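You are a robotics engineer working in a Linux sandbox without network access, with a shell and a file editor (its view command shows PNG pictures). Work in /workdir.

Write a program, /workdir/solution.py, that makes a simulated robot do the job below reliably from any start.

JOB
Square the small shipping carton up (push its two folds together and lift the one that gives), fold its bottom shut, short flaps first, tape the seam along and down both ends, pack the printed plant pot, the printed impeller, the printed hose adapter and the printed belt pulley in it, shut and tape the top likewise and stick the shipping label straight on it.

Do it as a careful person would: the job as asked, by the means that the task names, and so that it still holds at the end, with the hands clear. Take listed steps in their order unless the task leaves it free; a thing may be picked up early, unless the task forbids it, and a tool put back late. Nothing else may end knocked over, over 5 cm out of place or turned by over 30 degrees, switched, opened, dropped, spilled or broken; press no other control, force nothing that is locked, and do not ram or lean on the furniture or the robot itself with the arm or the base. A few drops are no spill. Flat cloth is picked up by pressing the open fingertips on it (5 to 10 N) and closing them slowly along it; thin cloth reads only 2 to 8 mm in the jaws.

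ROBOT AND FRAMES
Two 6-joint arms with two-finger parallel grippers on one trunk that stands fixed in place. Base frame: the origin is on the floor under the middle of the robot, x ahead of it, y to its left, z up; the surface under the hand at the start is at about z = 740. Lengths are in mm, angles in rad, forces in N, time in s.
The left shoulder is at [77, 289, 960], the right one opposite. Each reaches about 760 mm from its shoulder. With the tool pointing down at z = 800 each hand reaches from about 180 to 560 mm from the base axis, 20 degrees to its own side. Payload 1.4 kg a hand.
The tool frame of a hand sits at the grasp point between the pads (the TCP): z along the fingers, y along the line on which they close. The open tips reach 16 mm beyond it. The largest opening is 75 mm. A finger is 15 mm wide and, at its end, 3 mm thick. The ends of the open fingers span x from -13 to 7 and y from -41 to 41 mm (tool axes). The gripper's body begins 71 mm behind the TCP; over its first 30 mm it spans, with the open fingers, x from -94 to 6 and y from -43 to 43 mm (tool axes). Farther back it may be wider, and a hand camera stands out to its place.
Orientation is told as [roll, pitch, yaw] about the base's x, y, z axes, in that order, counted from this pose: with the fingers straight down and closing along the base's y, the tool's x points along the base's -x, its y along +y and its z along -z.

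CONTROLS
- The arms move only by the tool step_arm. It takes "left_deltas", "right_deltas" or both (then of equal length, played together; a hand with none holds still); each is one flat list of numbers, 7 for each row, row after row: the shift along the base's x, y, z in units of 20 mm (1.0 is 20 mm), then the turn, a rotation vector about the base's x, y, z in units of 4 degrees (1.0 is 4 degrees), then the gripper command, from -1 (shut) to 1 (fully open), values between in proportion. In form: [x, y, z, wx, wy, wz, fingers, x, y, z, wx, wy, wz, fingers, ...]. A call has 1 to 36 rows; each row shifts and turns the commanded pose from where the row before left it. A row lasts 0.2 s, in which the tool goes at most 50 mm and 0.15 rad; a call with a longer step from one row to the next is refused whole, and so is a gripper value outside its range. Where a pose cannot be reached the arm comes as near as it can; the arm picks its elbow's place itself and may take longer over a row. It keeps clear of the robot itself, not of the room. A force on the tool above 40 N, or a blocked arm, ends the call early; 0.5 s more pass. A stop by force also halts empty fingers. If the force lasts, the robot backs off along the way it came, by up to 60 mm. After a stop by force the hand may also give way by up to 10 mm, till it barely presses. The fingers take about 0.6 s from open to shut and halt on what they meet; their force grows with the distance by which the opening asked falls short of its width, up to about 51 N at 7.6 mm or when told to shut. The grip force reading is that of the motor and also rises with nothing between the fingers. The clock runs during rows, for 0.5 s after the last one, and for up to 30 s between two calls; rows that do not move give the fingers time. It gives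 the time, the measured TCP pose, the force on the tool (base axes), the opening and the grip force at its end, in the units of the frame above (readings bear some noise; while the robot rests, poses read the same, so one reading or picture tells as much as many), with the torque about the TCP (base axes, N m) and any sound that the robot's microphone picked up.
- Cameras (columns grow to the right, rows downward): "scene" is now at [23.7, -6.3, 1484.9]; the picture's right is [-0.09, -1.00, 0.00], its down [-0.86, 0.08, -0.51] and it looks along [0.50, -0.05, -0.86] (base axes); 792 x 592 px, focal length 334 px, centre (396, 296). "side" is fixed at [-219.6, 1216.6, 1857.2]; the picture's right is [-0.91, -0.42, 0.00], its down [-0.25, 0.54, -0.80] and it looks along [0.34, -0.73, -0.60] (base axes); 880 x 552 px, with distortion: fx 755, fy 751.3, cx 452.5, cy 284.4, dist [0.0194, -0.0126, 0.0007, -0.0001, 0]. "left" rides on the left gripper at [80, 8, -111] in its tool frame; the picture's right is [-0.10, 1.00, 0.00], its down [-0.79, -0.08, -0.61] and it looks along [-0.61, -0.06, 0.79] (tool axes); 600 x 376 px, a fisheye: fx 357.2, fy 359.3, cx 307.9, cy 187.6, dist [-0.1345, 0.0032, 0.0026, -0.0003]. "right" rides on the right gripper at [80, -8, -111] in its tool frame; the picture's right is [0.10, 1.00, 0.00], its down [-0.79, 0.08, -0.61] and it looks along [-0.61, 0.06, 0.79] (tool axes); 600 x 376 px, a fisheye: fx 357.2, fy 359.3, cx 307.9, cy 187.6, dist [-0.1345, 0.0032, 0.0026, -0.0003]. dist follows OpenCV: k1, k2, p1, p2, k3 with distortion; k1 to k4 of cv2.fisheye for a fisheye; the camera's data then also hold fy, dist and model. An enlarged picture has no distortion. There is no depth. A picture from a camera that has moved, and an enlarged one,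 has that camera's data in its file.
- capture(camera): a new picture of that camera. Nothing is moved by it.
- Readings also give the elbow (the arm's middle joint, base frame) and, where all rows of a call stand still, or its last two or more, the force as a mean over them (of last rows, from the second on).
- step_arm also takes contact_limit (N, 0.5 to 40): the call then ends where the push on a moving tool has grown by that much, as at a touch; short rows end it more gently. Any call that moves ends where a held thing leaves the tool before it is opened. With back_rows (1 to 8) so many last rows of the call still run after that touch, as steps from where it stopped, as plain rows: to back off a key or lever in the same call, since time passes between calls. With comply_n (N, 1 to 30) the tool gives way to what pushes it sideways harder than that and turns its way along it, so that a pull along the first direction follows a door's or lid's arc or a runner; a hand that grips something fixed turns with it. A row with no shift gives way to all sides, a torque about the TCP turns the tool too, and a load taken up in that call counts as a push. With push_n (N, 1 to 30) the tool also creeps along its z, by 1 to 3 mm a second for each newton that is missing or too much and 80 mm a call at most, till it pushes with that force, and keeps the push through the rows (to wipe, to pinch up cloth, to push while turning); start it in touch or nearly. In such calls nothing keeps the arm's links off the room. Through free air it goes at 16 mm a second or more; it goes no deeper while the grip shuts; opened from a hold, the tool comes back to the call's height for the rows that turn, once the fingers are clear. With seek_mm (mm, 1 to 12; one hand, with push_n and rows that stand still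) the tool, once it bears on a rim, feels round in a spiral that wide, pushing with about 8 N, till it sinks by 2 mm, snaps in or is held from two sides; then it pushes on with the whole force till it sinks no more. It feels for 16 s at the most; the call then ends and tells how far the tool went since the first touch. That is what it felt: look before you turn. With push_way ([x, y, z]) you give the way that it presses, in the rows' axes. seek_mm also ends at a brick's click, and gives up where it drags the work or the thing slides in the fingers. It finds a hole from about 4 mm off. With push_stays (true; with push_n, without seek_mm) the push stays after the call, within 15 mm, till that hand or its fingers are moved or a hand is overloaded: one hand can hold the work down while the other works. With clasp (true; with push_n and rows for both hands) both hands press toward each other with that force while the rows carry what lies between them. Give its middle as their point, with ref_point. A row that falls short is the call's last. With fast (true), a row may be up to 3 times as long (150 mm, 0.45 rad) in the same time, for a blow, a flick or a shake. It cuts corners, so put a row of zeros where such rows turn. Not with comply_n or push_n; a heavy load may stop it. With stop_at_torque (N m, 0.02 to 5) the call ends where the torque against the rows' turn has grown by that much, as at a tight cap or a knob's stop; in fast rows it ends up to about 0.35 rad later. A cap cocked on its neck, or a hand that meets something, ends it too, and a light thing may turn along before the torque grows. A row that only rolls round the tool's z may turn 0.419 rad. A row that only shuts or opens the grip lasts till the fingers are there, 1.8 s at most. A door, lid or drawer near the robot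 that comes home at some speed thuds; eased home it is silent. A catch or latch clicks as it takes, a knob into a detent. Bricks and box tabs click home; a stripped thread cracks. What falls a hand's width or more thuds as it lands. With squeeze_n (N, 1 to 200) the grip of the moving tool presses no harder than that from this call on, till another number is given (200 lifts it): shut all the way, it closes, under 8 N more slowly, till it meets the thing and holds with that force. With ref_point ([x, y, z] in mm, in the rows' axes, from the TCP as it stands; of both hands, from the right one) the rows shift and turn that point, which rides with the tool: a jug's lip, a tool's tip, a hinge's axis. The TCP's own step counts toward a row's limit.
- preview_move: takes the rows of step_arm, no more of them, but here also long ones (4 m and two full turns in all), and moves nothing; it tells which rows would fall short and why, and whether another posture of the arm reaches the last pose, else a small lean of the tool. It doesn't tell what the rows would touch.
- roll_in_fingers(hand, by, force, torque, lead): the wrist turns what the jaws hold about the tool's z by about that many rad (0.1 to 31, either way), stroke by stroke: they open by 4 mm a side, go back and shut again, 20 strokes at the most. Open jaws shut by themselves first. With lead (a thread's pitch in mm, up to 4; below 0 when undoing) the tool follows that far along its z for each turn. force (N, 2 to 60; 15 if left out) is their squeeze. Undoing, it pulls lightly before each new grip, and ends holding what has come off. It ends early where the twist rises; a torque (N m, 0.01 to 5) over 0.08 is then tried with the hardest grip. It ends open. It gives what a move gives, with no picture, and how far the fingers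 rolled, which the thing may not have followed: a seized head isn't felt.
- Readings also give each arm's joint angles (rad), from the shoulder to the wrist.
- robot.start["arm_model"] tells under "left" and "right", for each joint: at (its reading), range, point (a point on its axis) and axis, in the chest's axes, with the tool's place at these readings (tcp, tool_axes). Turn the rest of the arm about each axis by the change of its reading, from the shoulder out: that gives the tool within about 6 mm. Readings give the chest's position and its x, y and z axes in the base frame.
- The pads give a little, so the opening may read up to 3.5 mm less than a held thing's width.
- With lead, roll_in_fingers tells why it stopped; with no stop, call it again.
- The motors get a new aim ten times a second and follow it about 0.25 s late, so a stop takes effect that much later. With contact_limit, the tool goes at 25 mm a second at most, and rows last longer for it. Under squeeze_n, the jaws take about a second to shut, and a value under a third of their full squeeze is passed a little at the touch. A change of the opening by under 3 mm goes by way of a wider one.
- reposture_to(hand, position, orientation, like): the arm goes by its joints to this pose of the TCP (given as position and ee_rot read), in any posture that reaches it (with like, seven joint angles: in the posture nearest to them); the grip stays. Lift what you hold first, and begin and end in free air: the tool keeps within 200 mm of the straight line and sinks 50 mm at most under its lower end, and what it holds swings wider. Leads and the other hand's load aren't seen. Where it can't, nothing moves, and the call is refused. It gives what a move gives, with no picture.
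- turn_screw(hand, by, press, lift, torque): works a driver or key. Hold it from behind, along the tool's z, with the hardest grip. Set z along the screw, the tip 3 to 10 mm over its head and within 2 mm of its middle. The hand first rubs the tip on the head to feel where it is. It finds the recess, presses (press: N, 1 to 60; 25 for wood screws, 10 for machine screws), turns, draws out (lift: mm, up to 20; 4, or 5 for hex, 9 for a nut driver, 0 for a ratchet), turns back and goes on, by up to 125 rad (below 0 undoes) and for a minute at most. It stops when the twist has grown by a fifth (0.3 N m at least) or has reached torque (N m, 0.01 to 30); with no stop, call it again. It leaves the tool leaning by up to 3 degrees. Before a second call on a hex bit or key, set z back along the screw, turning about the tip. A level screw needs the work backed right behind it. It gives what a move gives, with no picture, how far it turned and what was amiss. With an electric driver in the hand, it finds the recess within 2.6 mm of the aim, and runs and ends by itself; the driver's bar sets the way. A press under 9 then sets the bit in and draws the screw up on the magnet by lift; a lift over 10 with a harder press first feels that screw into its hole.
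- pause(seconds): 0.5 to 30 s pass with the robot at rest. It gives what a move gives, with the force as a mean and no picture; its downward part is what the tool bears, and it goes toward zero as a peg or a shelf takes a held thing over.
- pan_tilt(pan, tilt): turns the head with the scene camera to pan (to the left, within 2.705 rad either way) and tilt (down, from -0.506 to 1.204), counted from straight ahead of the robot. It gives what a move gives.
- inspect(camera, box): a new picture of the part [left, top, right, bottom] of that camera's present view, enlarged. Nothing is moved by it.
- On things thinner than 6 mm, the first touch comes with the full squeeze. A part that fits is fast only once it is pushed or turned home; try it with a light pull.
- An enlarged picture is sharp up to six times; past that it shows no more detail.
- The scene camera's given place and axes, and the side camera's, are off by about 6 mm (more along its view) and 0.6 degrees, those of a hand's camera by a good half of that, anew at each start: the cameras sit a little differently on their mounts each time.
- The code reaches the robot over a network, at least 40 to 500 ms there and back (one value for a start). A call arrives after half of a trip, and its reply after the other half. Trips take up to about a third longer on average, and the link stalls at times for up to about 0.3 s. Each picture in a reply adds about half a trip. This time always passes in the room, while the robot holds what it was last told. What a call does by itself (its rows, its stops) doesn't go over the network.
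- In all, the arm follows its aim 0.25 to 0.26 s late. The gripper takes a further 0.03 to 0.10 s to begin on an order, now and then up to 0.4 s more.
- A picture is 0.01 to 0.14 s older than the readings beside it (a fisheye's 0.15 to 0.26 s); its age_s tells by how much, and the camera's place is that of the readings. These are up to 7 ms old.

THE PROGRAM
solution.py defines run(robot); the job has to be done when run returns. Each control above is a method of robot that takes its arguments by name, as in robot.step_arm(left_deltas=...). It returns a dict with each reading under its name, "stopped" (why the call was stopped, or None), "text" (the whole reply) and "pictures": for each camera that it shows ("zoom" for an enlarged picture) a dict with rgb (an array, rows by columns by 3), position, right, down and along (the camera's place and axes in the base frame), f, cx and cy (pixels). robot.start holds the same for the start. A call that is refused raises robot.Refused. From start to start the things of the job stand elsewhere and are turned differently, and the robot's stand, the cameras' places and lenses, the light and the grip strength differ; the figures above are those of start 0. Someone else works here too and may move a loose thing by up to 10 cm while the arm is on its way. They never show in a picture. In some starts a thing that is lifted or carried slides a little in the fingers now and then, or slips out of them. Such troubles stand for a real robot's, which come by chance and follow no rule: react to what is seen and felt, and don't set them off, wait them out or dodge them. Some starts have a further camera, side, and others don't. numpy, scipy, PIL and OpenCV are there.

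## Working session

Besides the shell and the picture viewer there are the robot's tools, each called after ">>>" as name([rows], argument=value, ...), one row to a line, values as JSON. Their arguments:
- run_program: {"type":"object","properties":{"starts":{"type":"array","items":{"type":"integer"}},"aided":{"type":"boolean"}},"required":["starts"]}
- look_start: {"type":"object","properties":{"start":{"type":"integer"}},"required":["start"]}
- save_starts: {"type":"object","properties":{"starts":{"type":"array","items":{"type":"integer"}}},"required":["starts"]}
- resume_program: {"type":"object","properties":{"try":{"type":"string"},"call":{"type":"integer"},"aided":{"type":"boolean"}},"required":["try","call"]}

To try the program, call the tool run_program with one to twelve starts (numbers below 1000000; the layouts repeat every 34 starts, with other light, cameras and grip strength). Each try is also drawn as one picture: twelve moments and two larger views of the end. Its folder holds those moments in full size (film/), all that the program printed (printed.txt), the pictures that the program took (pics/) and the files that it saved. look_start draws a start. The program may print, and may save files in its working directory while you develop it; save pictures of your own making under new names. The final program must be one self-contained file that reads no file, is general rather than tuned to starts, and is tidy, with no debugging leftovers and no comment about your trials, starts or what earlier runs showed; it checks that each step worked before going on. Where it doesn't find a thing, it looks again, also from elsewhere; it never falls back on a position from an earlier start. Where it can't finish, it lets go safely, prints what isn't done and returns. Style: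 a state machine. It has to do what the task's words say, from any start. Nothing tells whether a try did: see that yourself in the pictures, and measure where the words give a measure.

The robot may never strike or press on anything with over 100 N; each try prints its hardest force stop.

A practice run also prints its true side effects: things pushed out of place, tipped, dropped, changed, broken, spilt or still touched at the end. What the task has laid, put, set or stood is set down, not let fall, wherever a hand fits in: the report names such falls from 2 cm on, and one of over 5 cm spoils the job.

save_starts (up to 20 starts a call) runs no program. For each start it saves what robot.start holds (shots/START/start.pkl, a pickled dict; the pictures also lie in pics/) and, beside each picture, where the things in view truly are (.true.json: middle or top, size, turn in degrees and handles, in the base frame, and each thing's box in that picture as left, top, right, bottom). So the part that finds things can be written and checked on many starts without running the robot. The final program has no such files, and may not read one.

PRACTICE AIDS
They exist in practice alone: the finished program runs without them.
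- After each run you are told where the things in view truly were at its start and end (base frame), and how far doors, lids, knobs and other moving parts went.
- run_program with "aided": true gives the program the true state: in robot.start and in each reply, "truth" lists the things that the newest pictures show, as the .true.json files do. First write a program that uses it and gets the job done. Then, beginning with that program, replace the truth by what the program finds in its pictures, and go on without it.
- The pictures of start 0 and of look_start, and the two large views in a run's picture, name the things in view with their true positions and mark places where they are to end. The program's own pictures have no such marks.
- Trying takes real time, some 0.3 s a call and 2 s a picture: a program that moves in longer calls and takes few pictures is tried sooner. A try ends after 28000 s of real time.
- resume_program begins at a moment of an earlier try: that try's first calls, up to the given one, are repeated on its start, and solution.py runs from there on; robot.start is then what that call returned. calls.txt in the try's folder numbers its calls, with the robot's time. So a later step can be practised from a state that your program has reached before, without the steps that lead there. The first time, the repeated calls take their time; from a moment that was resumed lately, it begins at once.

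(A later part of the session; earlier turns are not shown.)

>>> run_program(starts=[0,22,13], aided=true)

```text
start 0: the program ran to its end; ended at 16 s after 11 calls; force stops 1, the hardest at 40 N; side effects: none; picture: runs/041_start0/film.png
truly, at the start (base frame, mm): small shipping carton middle [407.0, -21.0, 742.0], turned -72.0 degrees; printed plant pot middle [387.0, 366.0, 764.0], turned 66.0 degrees; small shipping carton inside top [364.0, -34.0, 818.0], turned -72.0 degrees; printed impeller middle [389.0, 205.0, 753.0], turned 149.0 degrees; printed hose adapter middle [301.0, -304.0, 759.0], turned -127.0 degrees; printed belt pulley middle [286.0, -426.0, 751.0], turned -105.0 degrees; shipping label middle [524.0, 278.0, 815.0], turned -57.0 degrees; small shipping carton back bottom flap middle [368.0, -191.0, 751.0], turned to 0.0 degrees (shut 90.0, open 0.0); small shipping carton front bottom flap middle [322.0, -48.0, 742.0], turned to 0.0 degrees (shut 90.0, open 0.0); small shipping carton left bottom flap middle [315.0, -13.0, 748.0], turned to 0.0 degrees (shut 90.0, open 0.0); small shipping carton back wall middle [453.0, -163.0, 751.0], turned to 178.0 degrees (shut 90.0, open 0.0); small shipping carton left wall middle [396.0, 13.0, 748.0], turned to 2.0 degrees (shut 90.0, open 0.0); small shipping carton left top flap middle [477.0, 39.0, 748.0], turned to 0.0 degrees (shut 90.0, open 0.0); small shipping carton back top flap middle [537.0, -136.0, 751.0], turned to 0.0 degrees (shut 90.0, open 0.0); small shipping carton front top flap middle [491.0, 7.0, 742.0], turned to 0.0 degrees (shut 90.0, open 0.0); label feeder middle [546.0, 292.0, 777.0], turned -57.0 degrees
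truly, at the end (base frame, mm): small shipping carton middle [407.0, -21.0, 742.0], turned -72.0 degrees; printed plant pot middle [387.0, 366.0, 764.0], turned 66.0 degrees; small shipping carton inside top [364.0, -34.0, 818.0], turned -72.0 degrees; printed impeller middle [389.0, 205.0, 753.0], turned 149.0 degrees; printed hose adapter middle [301.0, -304.0, 759.0], turned -127.0 degrees; printed belt pulley middle [286.0, -426.0, 751.0], turned -105.0 degrees; shipping label middle [524.0, 278.0, 815.0], turned -57.0 degrees; small shipping carton right bottom flap middle [383.0, -223.0, 744.0], turned to -0.0 degrees (shut 90.0, open 0.0); small shipping carton back bottom flap middle [368.0, -191.0, 751.0], turned to 0.0 degrees (shut 90.0, open 0.0); small shipping carton back wall middle [453.0, -163.0, 751.0], turned to 178.0 degrees (shut 90.0, open 0.0); small shipping carton front bottom flap middle [322.0, -48.0, 742.0], turned to 0.0 degrees (shut 90.0, open 0.0); red tape gun middle [551.0, -374.0, 769.0], turned -16.0 degrees; small shipping carton left bottom flap middle [315.0, -13.0, 748.0], turned to 0.0 degrees (shut 90.0, open 0.0); small shipping carton back top flap middle [537.0, -136.0, 751.0], turned to 0.0 degrees (shut 90.0, open 0.0); small shipping carton left wall middle [396.0, 13.0, 748.0], turned to 2.0 degrees (shut 90.0, open 0.0); small shipping carton front top flap middle [491.0, 7.0, 742.0], turned to 0.0 degrees (shut 90.0, open 0.0)
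truly, parts that move: small shipping carton back bottom flap turns from 90 (shut) to 0 (open) degrees: 0 at the start, 0 to 0 on the way, 0 at the end; small shipping carton front bottom flap turns from 90 (shut) to 0 (open) degrees: 0 at the start, 0 to 0 on the way, 0 at the end; small shipping carton left bottom flap turns from 90 (shut) to 0 (open) degrees: 0 at the start, 0 to 0 on the way, 0 at the end; small shipping carton back wall turns from 90 (shut) to 0 (open) degrees: 178 at the start, 178 to 178 on the way, 178 at the end; small shipping carton left wall turns from 90 (shut) to 0 (open) degrees: 2 at the start, 2 to 2 on the way, 2 at the end; small shipping carton left top flap turns from 90 (shut) to 0 (open) degrees: 0 at the start, 0 to 0 on the way, 0 at the end; small shipping carton back top flap turns from 90 (shut) to 0 (open) degrees: 0 at the start, 0 to 0 on the way, 0 at the end; small shipping carton front top flap turns from 90 (shut) to 0 (open) degrees: 0 at the start, 0 to 0 on the way, 0 at the end

start 22: the program ran to its end; ended at 20 s after 12 calls; force stops 0; side effects: none; picture: runs/041_start22/film.png
truly, at the start (base frame, mm): small shipping carton middle [461.0, 41.0, 742.0], turned -66.0 degrees; printed plant pot middle [586.0, 282.0, 764.0], turned -90.0 degrees; small shipping carton inside top [421.0, 23.0, 818.0], turned -66.0 degrees; printed impeller middle [455.0, 256.0, 753.0], turned -103.0 degrees; printed hose adapter middle [480.0, -288.0, 759.0], turned -179.0 degrees; printed belt pulley middle [510.0, -374.0, 751.0], turned -4.0 degrees; shipping label middle [714.0, 262.0, 815.0], turned -10.0 degrees; small shipping carton back bottom flap middle [442.0, -132.0, 751.0],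 turned to 0.0 degrees (shut 90.0, open 0.0); cooling duct middle [455.0, 532.0, 750.0], turned -90.0 degrees; steel thumb nut middle [450.0, 650.0, 749.0], turned -90.0 degrees; small shipping carton front bottom flap middle [380.0, 5.0, 742.0], turned to 0.0 degrees (shut 90.0, open 0.0); small shipping carton left bottom flap middle [370.0, 39.0, 748.0], turned to 0.0 degrees (shut 90.0, open 0.0); small shipping carton back wall middle [523.0, -95.0, 751.0], turned to 178.0 degrees (shut 90.0, open 0.0); silicone heater cover middle [540.0, 520.0, 751.0], turned -90.0 degrees; small shipping carton left wall middle [447.0, 74.0, 748.0], turned to 2.0 degrees (shut 90.0, open 0.0); clogged nozzle middle [620.0, 534.0, 764.0], turned -90.0 degrees
truly, at the end (base frame, mm): small shipping carton middle [461.0, 41.0, 742.0], turned -66.0 degrees; printed plant pot middle [586.0, 282.0, 764.0], turned -90.0 degrees; small shipping carton inside top [421.0, 23.0, 818.0], turned -66.0 degrees; printed impeller middle [455.0, 256.0, 753.0], turned -103.0 degrees; printed hose adapter middle [471.0, -277.0, 759.0], turned -162.0 degrees; printed belt pulley middle [510.0, -374.0, 751.0], turned -4.0 degrees; shipping label middle [714.0, 262.0, 815.0], turned -10.0 degrees; small shipping carton back bottom flap middle [442.0, -132.0, 751.0], turned to 0.0 degrees (shut 90.0, open 0.0); small shipping carton back wall middle [523.0, -95.0, 751.0], turned to 178.0 degrees (shut 90.0, open 0.0); red tape gun middle [709.0, -324.0, 769.0], turned 4.0 degrees; small shipping carton back top flap middle [604.0, -59.0, 751.0], turned to 0.0 degrees (shut 90.0, open 0.0); small shipping carton front bottom flap middle [380.0, 5.0, 742.0], turned to 0.0 degrees (shut 90.0,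 open 0.0); small shipping carton left bottom flap middle [370.0, 39.0, 748.0], turned to 0.0 degrees (shut 90.0, open 0.0); small shipping carton left wall middle [447.0, 74.0, 748.0], turned to 2.0 degrees (shut 90.0, open 0.0); small shipping carton front top flap middle [542.0, 78.0, 742.0], turned to 0.0 degrees (shut 90.0, open 0.0); small shipping carton left top flap middle [525.0, 108.0, 748.0], turned to 0.0 degrees (shut 90.0, open 0.0)
truly, parts that move: small shipping carton back bottom flap turns from 90 (shut) to 0 (open) degrees: 0 at the start, 0 to 0 on the way, 0 at the end; small shipping carton front bottom flap turns from 90 (shut) to 0 (open) degrees: 0 at the start, 0 to 0 on the way, 0 at the end; small shipping carton left bottom flap turns from 90 (shut) to 0 (open) degrees: 0 at the start, 0 to 0 on the way, 0 at the end; small shipping carton back wall turns from 90 (shut) to 0 (open) degrees: 178 at the start, 178 to 178 on the way, 178 at the end; small shipping carton left wall turns from 90 (shut) to 0 (open) degrees: 2 at the start, 2 to 2 on the way, 2 at the end; small shipping carton back top flap turns from 90 (shut) to 0 (open) degrees: 0 at the start, 0 to 0 on the way, 0 at the end; small shipping carton front top flap turns from 90 (shut) to 0 (open) degrees: 0 at the start, 0 to 0 on the way, 0 at the end; small shipping carton left top flap turns from 90 (shut) to 0 (open) degrees: 0 at the start, 0 to 0 on the way, 0 at the end

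start 13: the program ran to its end; ended at 49 s after 20 calls; force stops 0; side effects: none; picture: runs/041_start13/film.png
truly, at the start (base frame, mm): small shipping carton middle [438.0, 21.0, 742.0], turned -80.0 degrees; printed plant pot middle [398.0, 216.0, 764.0], turned 60.0 degrees; small shipping carton inside top [394.0, 13.0, 818.0], turned -80.0 degrees; printed impeller middle [641.0, -32.0, 753.0], turned -125.0 degrees; printed hose adapter middle [408.0, -299.0, 759.0], turned -51.0 degrees; printed belt pulley middle [387.0, -452.0, 751.0], turned 40.0 degrees; shipping label middle [581.0, 215.0, 815.0], turned -23.0 degrees; small shipping carton back bottom flap middle [377.0, -143.0, 751.0], turned to 0.0 degrees (shut 90.0, open 0.0); small shipping carton back wall middle [464.0, -127.0, 751.0], turned to 178.0 degrees (shut 90.0, open 0.0); cooling duct middle [405.0, 432.0, 750.0], turned -90.0 degrees; steel thumb nut middle [400.0, 550.0, 749.0], turned -90.0 degrees; small shipping carton front bottom flap middle [351.0, 5.0, 742.0], turned to 0.0 degrees (shut 90.0, open 0.0); small shipping carton back top flap middle [552.0, -112.0, 751.0], turned to 0.0 degrees (shut 90.0, open 0.0); small shipping carton left bottom flap middle [348.0, 40.0, 748.0], turned to 0.0 degrees (shut 90.0, open 0.0); silicone heater cover middle [490.0, 420.0, 751.0], turned -90.0 degrees; small shipping carton left wall middle [432.0, 55.0, 748.0], turned to 2.0 degrees (shut 90.0, open 0.0)
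truly, at the end (base frame, mm): small shipping carton middle [438.0, 21.0, 742.0], turned -80.0 degrees; printed plant pot middle [398.0, 216.0, 764.0], turned 60.0 degrees; small shipping carton inside top [394.0, 13.0, 818.0], turned -80.0 degrees; printed impeller middle [641.0, -32.0, 753.0], turned -125.0 degrees; printed hose adapter middle [408.0, -299.0, 759.0], turned -51.0 degrees; printed belt pulley middle [387.0, -452.0, 751.0], turned 40.0 degrees; shipping label middle [581.0, 215.0, 815.0], turned -23.0 degrees
truly, parts that move: small shipping carton back bottom flap turns from 90 (shut) to 0 (open) degrees: 0 at the start, 0 to 0 on the way, 0 at the end; small shipping carton back wall turns from 90 (shut) to 0 (open) degrees: 178 at the start, 178 to 178 on the way, 178 at the end; small shipping carton front bottom flap turns from 90 (shut) to 0 (open) degrees: 0 at the start, 0 to 0 on the way, 0 at the end; small shipping carton back top flap turns from 90 (shut) to 0 (open) degrees: 0 at the start, 0 to 0 on the way, 0 at the end; small shipping carton left bottom flap turns from 90 (shut) to 0 (open) degrees: 0 at the start, 0 to 0 on the way, 0 at the end; small shipping carton left wall turns from 90 (shut) to 0 (open) degrees: 2 at the start, 2 to 2 on the way, 2 at the end; small shipping carton front top flap turns from 90 (shut) to 0 (open) degrees: 0 at the start, 0 to 0 on the way, 0 at the end; small shipping carton left top flap turns from 90 (shut) to 0 (open) degrees: 0 at the start, 0 to 0 on the way, 0 at the end
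```

```bash
cd /workdir; for s in 0 22 13; do echo "=== $s"; cat runs/041_start$s/log.txt | cut -c1-260; done
```

```text
=== 0
== survey call 0
#1 3s survey:85 tra |l 391,300,1220 e-3,0,0 F2,-1,3 w0.0 |r 394,-297,1217 e0,3,-3 F1,1,1 w0.0
   > find_flat #5 409,-21,107 | 407,-21,742 y-72.0 t0
   > find_gun #6 550,-374,-16 | None
   > find_gun #7 551,-374,-16 | None
   > find_label #8 523,278,-147 | 524,278,815 y-57.0 t0
plan 438,0,90 400,0,90 446,-80,135 371,-495,-130 bench 247,391,0 board 626,-39,4 mount [ 0.8 -2.6 -8.3  0.1  0.   0.4]
== make_room call 8
#9 13s pick:118 tra |r 303,-300,815 e3,0,5 F2,0,1 w75.0
   > refine_part #10 hose adapter ('298,-304,0', -16) from 298,-300,0 | 301,-304,759 y-127.0 t0
#11 15s pick:129 pic |r 299,-305,738 e0,0,0 F3,-2,-3 w75.0
== EXC elf, self.state)()
                 ~~~~~~~~~~~~~~~~~~~~~~~~~^^
  File "solution.py", line 1335, in make_room
    tilts = self.pick(part, (8, 20, 35, 50, 62))
  File "solution.py", line 1360, in pick
    arms.move(15, **{hand: [aim.shifted(45 * Z), aim]})
    ~~~~~~~~~^^^^^^^^^^^^^^^^^^^^^^^^^^^^^^^^^^^^^^^^^^
  File "solution.py", line 1665, in _lmove
    try: _move(s,*a,**k)
         ~~~~~^^^^^^^^^^
  File "solution.py", line 819, in move
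    raise Trouble(f"the move ended early: {fault}")
<run_path>.Trouble: the move ended early: stopped in row 6 (right hand): the force on the tool passed its limit at 40 N (the readings are from after the stop); the commanded pose is now the measured one

=== 22
== survey call 0
#1 3s survey:85 tra |l 393,301,1220 e-1,1,0 F-2,0,-5 w0.0 |r 394,-300,1218 e0,0,-2 F1,1,2 w0.0
   > find_flat #5 464,41,114 | 461,41,742 y-66.0 t0
   > find_gun #6 711,-324,3 | None
   > find_gun #7 711,-325,4 | None
   > find_label #8 714,262,-99 | 714,262,815 y-10.0 t0
plan 490,40,90 438,0,90 476,-60,135 383,-372,-92 bench 345,442,0 board 785,-17,3 mount [-1.2 -1.3  1.4 -0.2 -0.2  0.2]
== make_room call 8
#9 14s pick:118 tra |r 483,-287,814 e0,0,4 F-5,0,1 w74.9
   > refine_part #10 hose adapter ('493,-292,0', -15) from 481,-286,0 | 480,-288,759 y-179.0 t0
#11 17s pick:129 pic |r 497,-292,741 e3,1,10 F-1,-1,6 w74.5
#12 19s pick:130 fin |r 499,-292,742 e0,0,0 F9,0,-1 w29.3
== EXC ^^
  File "solution.py", line 1335, in make_room
    tilts = self.pick(part, (8, 20, 35, 50, 62))
  File "solution.py", line 1361, in pick
    width = arms.fingers(hand, SHUT, 22)
  File "solution.py", line 823, in fingers
    self.move(squeeze=squeeze, **{hand: self.aim[hand].opened(opening)})
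    ~~~~~~~~~^^^^^^^^^^^^^^^^^^^^^^^^^^^^^^^^^^^^^^^^^^^^^^^^^^^^^^^^^^^
  File "solution.py", line 1665, in _lmove
    try: _move(s,*a,**k)
         ~~~~~^^^^^^^^^^
  File "solution.py", line 819, in move
    raise Trouble(f"the move ended early: {fault}")
<run_path>.Trouble: the move ended early: stopped in row 1 (right hand): the held thing left the tool; the commanded pose is now the measured one

=== 13
== survey call 0
#1 3s survey:85 tra |l 395,302,1220 e1,2,0 F0,-1,-1 w0.0 |r 393,-299,1218 e-1,1,-2 F0,0,-1 w0.0
   > find_flat #5 440,19,101 | 438,21,742 y-80.0 t0
   > find_gun #6 644,-434,-11 | None
   > find_gun #7 646,-435,-11 | None
   > find_label #8 581,215,-113 | 581,215,815 y-23.0 t0
plan 454,-40,90 408,0,90 446,-80,135 473,-519,-122 bench 297,342,0 board 728,-99,1 mount [-1.2 -1.1  2.4 -0.2  0.4  0.4]
== make_room call 8
#9 17s pick:118 tra |l 643,-39,810 e-1,2,4 F-6,2,3 w74.9
   > refine_part #10 impeller None from 637,-29,0 | 641,-32,753 y-125.0 t0
#11 23s pick:122 tra |l 393,300,1222 e0,0,2 F2,0,3 w74.9
#13 29s pick:118 tra |l 645,-40,807 e0,1,1 F-9,4,2 w74.9
   > refine_part #14 impeller None from 637,-29,0 | 641,-32,753 y-125.0 t0
#15 35s pick:122 tra |l 395,301,1221 e1,1,1 F3,-2,6 w74.9
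#17 41s pick:118 tra |l 645,-42,809 e1,3,3 F-15,7,3 w74.9
   > refine_part #18 impeller None from 637,-32,0 | 641,-32,753 y-125.0 t0
#19 47s pick:122 tra |l 394,299,1222 e0,-1,2 F0,0,0 w74.9
== EXC Traceback (most recent call last):
  File "solution.py", line 1723, in run
    Job.step=lstep; job.run(); _log('== end',job.state)
                    ~~~~~~~^^
  File "solution.py", line 1253, in run
    self.step()
    ~~~~~~~~~^^
  File "solution.py", line 1719, in lstep
    step(s)
    ~~~~^^^
  File "solution.py", line 1256, in step
    self.state = getattr(self, self.state)()
                 ~~~~~~~~~~~~~~~~~~~~~~~~~^^
  File "solution.py", line 1335, in make_room
    tilts = self.pick(part, (8, 20, 35, 50, 62))
  File "solution.py", line 1356, in pick
    raise Trouble(f"the {part.name} was not under the hand")
<run_path>.Trouble: the impeller was not under the hand
```

```bash
cd /workdir; wc -l src/*.py dev/harness.py; cat src/00_geometry.py src/10_things.py
```

```text
  151 src/00_geometry.py
  131 src/10_things.py
  328 src/20_vision.py
  298 src/30_arms.py
  150 src/40_poses.py
  173 src/50_plan.py
  404 src/60_job.py
   86 dev/harness.py
 1721 total
"""Make up a shipping carton, pack four printed parts in it, seal it and label it.

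The job is a state machine (class Job). Each state looks before it acts, checks its result and names the next state.
Lengths are in mm and forces in N; angles are in degrees, except joint angles and the robot's own readings.
"""
import math
from collections import namedtuple

import cv2
import numpy as np
from scipy.optimize import least_squares, minimize
from scipy.spatial.transform import Rotation

X, Y, Z = np.eye(3)
HANDS = ("left", "right")
SIDE = {"left": 1, "right": -1}
OTHER = {"left": "right", "right": "left"}
TABLE = 740.0


class Trouble(Exception):
    """A step did not work; the state machine may try it again."""


# ---------------------------------------------------------------- geometry

def vec(*values):
    return np.array(values[0] if len(values) == 1 else values, float)


def norm(v):
    return math.sqrt(float(np.dot(v, v)))


def unit(v):
    return vec(v) / norm(v)


def level(v):
    return vec(v[0], v[1], 0)


def cross(a, b):
    return vec(a[1] * b[2] - a[2] * b[1], a[2] * b[0] - a[0] * b[2], a[0] * b[1] - a[1] * b[0])


def sin(angle):
    return math.sin(math.radians(angle))


def cos(angle):
    return math.cos(math.radians(angle))


def wrap(angle, period=360):
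    return (angle + period / 2) % period - period / 2


def heading(angle):
    return vec(cos(angle), sin(angle), 0)


def azimuth(v):
    return math.degrees(math.atan2(v[1], v[0]))


def rot(axis, angle):
    x, y, z = unit(axis)
    k = vec([0, -z, y], [z, 0, -x], [-y, x, 0])
    return np.eye(3) + sin(angle) * k + (1 - cos(angle)) * k @ k


def turn_between(a, b):
    """The rotation vector, in degrees, that turns axes a into axes b."""
    return np.degrees(Rotation.from_matrix(b @ a.T).as_rotvec())


def axes(z, x):
    """Right-handed axes with the given z, and x as near to the given one as can be."""
    z = unit(z)
    x = unit(x - z * (x @ z))
    return np.column_stack([x, cross(z, x), z])


def leaning(way, tilt):
    """The direction that is tilted from straight down towards a level way."""
    return sin(tilt) * way - cos(tilt) * Z


def steps(start, end, most):
    """Evenly spaced values after start, up to end, at most so far apart."""
    return np.linspace(start, end, max(1, math.ceil(abs(end - start) / most)) + 1)[1:]


def corners(low, high):
    return vec([(x, y, z) for x in (low[0], high[0]) for y in (low[1], high[1]) for z in (low[2], high[2])])


def ring(x, y, z, radius, count=20):
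    angles = np.linspace(0, 2 * math.pi, count, endpoint=False)
    return np.column_stack([x + radius * np.cos(angles), y + radius * np.sin(angles), np.full(count, z)])


def drum(x, y, radius, bottom, top):
    return np.vstack([ring(x, y, bottom, radius), ring(x, y, top, radius)])


def beads(a, b, radius, count):
    """A row of spheres (x, y, z, radius) from a to b."""
    return np.column_stack([np.linspace(a, b, count), np.full(count, radius)])


class Spot(namedtuple("Spot", "x y yaw")):
    """A place and a heading on the table."""

    @property
    def origin(self):
        return vec(self.x, self.y, TABLE)

    @property
    def axes(self):
        c, s = cos(self.yaw), sin(self.yaw)
        return vec([c, -s, 0], [s, c, 0], [0, 0, 1])

    @property
    def along(self):
        return heading(self.yaw)

    @property
    def across(self):
        """Square to the right of the heading: away from the robot, for a carton whose seam runs to the left."""
        return heading(self.yaw - 90)

    def at(self, along=0, across=0, height=0):
        return self.origin + along * self.along + across * self.across + height * Z

    def put(self, points):
        """Points (or spheres) of a thing's own frame, x along the heading and z up from the table, in the base frame."""
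        placed = np.array(points, float)
        placed[..., :3] = self.origin + placed[..., :3] @ self.axes.T
        return placed

    def towards(self, other, share):
        return Spot(self.x + share * (other.x - self.x), self.y + share * (other.y - self.y),
                    self.yaw + share * wrap(other.yaw - self.yaw))

    def off(self, other):
        """The distance and the angle to another spot."""
        return math.hypot(other.x - self.x, other.y - self.y), abs(wrap(other.yaw - self.yaw))


# ---------------------------------------------------------------- the shapes of things, each in its own frame

class Box:
    """An obstacle: a box between two corners, in the frame of a spot, optionally leaning back."""

    def __init__(self, spot, low, high, lean=0):
        self.axes = spot.axes @ rot(Y, lean)
        self.centre = spot.origin + self.axes @ (vec(low) + vec(high)) / 2
        self.half = (vec(high) - vec(low)) / 2

    def corners(self):
        return self.centre + corners(-self.half, self.half) @ self.axes.T


def clearance(spheres, boxes):
    """The least distance between the spheres and the boxes; negative where they overlap."""
    if not boxes:
        return 999.0
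    local = (spheres[:, :3] - vec([b.centre for b in boxes])[:, None]) @ vec([b.axes for b in boxes])
    out = np.abs(local) - vec([b.half for b in boxes])[:, None]
    distance = np.sqrt((np.maximum(out, 0) ** 2).sum(2)) + np.minimum(out.max(2), 0)
    return float((distance - spheres[:, 3]).min())


def separation(a, b):
    """The least distance between two sets of spheres."""
    return float((np.sqrt(((a[:, None, :3] - b[:, :3]) ** 2).sum(2)) - a[:, None, 3] - b[:, 3]).min())


ORIGIN = Spot(0, 0, 0)
PLATE_BACK, PLATE_FRONT, PLATE_SIDE, PLATE_TOP = -72.6, 153.7, 408.2, 893.0
TRUNK = [Box(ORIGIN, (PLATE_BACK, -PLATE_SIDE, 85), (PLATE_FRONT, PLATE_SIDE, PLATE_TOP - TABLE)),
         Box(ORIGIN, (-70, -30, 0), (-10, 30, 700)), Box(ORIGIN, (-70, -70, 690), (50, 70, 850))]

# A part is a stack of drums (radius, bottom, top); it is gripped with the fingertips at grip height.
Part = namedtuple("Part", "name colour hand drums grip")
POT = Part("plant pot", "purple", "left", ((23, 0, 20), (26, 20, 36), (23, 36, 48)), 22)
IMPELLER = Part("impeller", "red", "left", ((27, 0, 8), (23, 8, 20), (7, 20, 26)), 4)
ADAPTER = Part("hose adapter", "green", "right", ((25, 0, 22), (18, 22, 38)), 8)
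PULLEY = Part("belt pulley", "yellow", "right", ((23, 0, 22),), 6)
PARTS = (IMPELLER, PULLEY, ADAPTER, POT)


def part_size(part):
    return max(d[0] for d in part.drums), part.drums[-1][2]


def part_box(part, spot):
    radius, height = part_size(part)
    return Box(spot, (-radius, -radius, 0), (radius, radius, height))


# The tape gun lies on its side, x towards its roller; its own frame has z = 0 in the middle of the tape's width.
GUN_HALF = 29.0
GUN_ROLL = drum(33, 11, 51, -23, 26)
GUN_HANDLE = corners((-149, -26, -16), (-25, -8, 13))
GUN_ROLLER = drum(140, -49, 11, -24, 24)
ROLLER = vec(142, -51, 0)
GUN_SPHERES = np.vstack([beads((-138, -17, 0), (-30, -17, 0), 18, 6), np.c_[ring(33, 11, 0, 24, 6), np.full(6, 34)],
                         [(100, -22, 0, 28), (140, -47, -14, 16), (140, -47, 14, 16)]])


def gun_boxes(spot):
    return [Box(spot, (-153, -30, 0), (-20, -4, 48)), Box(spot, (-22, -47, 0), (90, 63, 60)),
            Box(spot, (90, -63, 0), (154, -5, 58))]


# The feeder's x points to the label's free end.
FEEDER = corners((-59, -60, 0), (59, 60, 75))
LABEL_LENGTH, LABEL_WIDTH, LABEL_HEIGHT, LABEL_AHEAD = 114.0, 76.0, 75.0, 26.0
LABEL = corners((-LABEL_LENGTH / 2, -LABEL_WIDTH / 2, 0), (LABEL_LENGTH / 2, LABEL_WIDTH / 2, 0))

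# The instruction board leans back along its x; it is known by its brown pictures (to the left, up, radius).
BOARD_LEAN = 25
BOARD_PICTURES = ((148, 226, 28), (50, 228, 32), (-48, 228, 30), (-147, 228, 33), (148, 140, 35), (50, 142, 38),
                  (-49, 132, 34), (100, 52, 39), (-99, 50, 42))


def board_pictures(spot, grown=0):
    return [spot.put(ring(up, left, 0, radius + grown)[:, ::-1] @ rot(Y, BOARD_LEAN).T) for left, up, radius in BOARD_PICTURES]


def board_box(spot):
    return Box(spot, (0, -212, 0), (90, 212, 300), BOARD_LEAN)


# The carton's x runs along its seam. Flat, its spot is the middle of the lower long wall.
END, FLANK, WALL, FLAP = 113.0, 77.0, 104.0, 75.0
TUBE = WALL / 2 + FLAP
UPSIDE_DOWN, UPRIGHT = 181.0, 108.0       # the height of the shut upper face, standing on the open flaps or on the bottom
FLAT_LOW, FLAT_HIGH, FLAT_SLOT = vec(-261, -TUBE, 0), vec(111, TUBE, 11), -42.0


def lying_shape(skew):
    """The carton on its long wall, with the end walls at an angle: 0 is flat and 90 is square."""
    top = vec(-150 * cos(skew), 0, max(150 * sin(skew) + 3, 11))
    low = corners((-END + 1, -TUBE, 0), (END - 1, TUBE, 0))[::2]
    return np.vstack([low, low + top])


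def tipped_shape(angle):
    """The flat carton with the fold that should give raised as by the end wall's angle, but without opening."""
    return (corners(FLAT_LOW, FLAT_HIGH) - END * X) @ rot(Y, angle * .4).T + END * X


def standing_shape(top, flaps=()):
    """The walls, and the upper flaps (left, right, near, far) folded in by their angles."""
    bodies = [corners((-END, -FLANK, 0), (END, FLANK, top - 3))]
    for angle, out, hinge, width in zip(flaps, (X, -X, Y, -Y), (END - 3, END - 3, FLANK, FLANK), (71, 71, 110, 110)):
        edge = hinge * out + (top - 4) * Z + width * np.outer((1, -1), cross(Z, out))
        bodies.append(np.vstack([edge, edge + FLAP * (cos(angle) * Z - sin(angle) * out)]))
    return bodies


def room_boxes(bench):
    """The walls, the door beside the bench, and the next job's things beyond the yellow line."""
    return [Box(bench, (-900, -1200, -200), (700, -1010, 900)), Box(bench, (-900, -1200, -200), (-80, -905, 900)),
            Box(bench, (630, -1200, -200), (800, 900, 900)), Box(bench, (70, 40, 0), (300, 150, 45)),
            Box(bench, (50, 150, 0), (330, 700, 95)), Box(Spot(*bench.at(370, -220)[:2], bench.yaw), (0, -215, 0), (90, 215, 300), BOARD_LEAN)]


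def table_box(bench):
    return Box(bench, (0, -1010, -40), (630, 900, 0))


def cloud(spot, low, high):
    """Points, as spheres of no size, that fill the lower and the upper face of a box."""
    x, y = (np.linspace(a, b, math.ceil((b - a) / 38) + 1) for a, b in zip(low[:2], high[:2]))
    return spot.put(np.stack(np.meshgrid(x, y, (low[2], high[2]), [0.]), -1).reshape(-1, 4))
```

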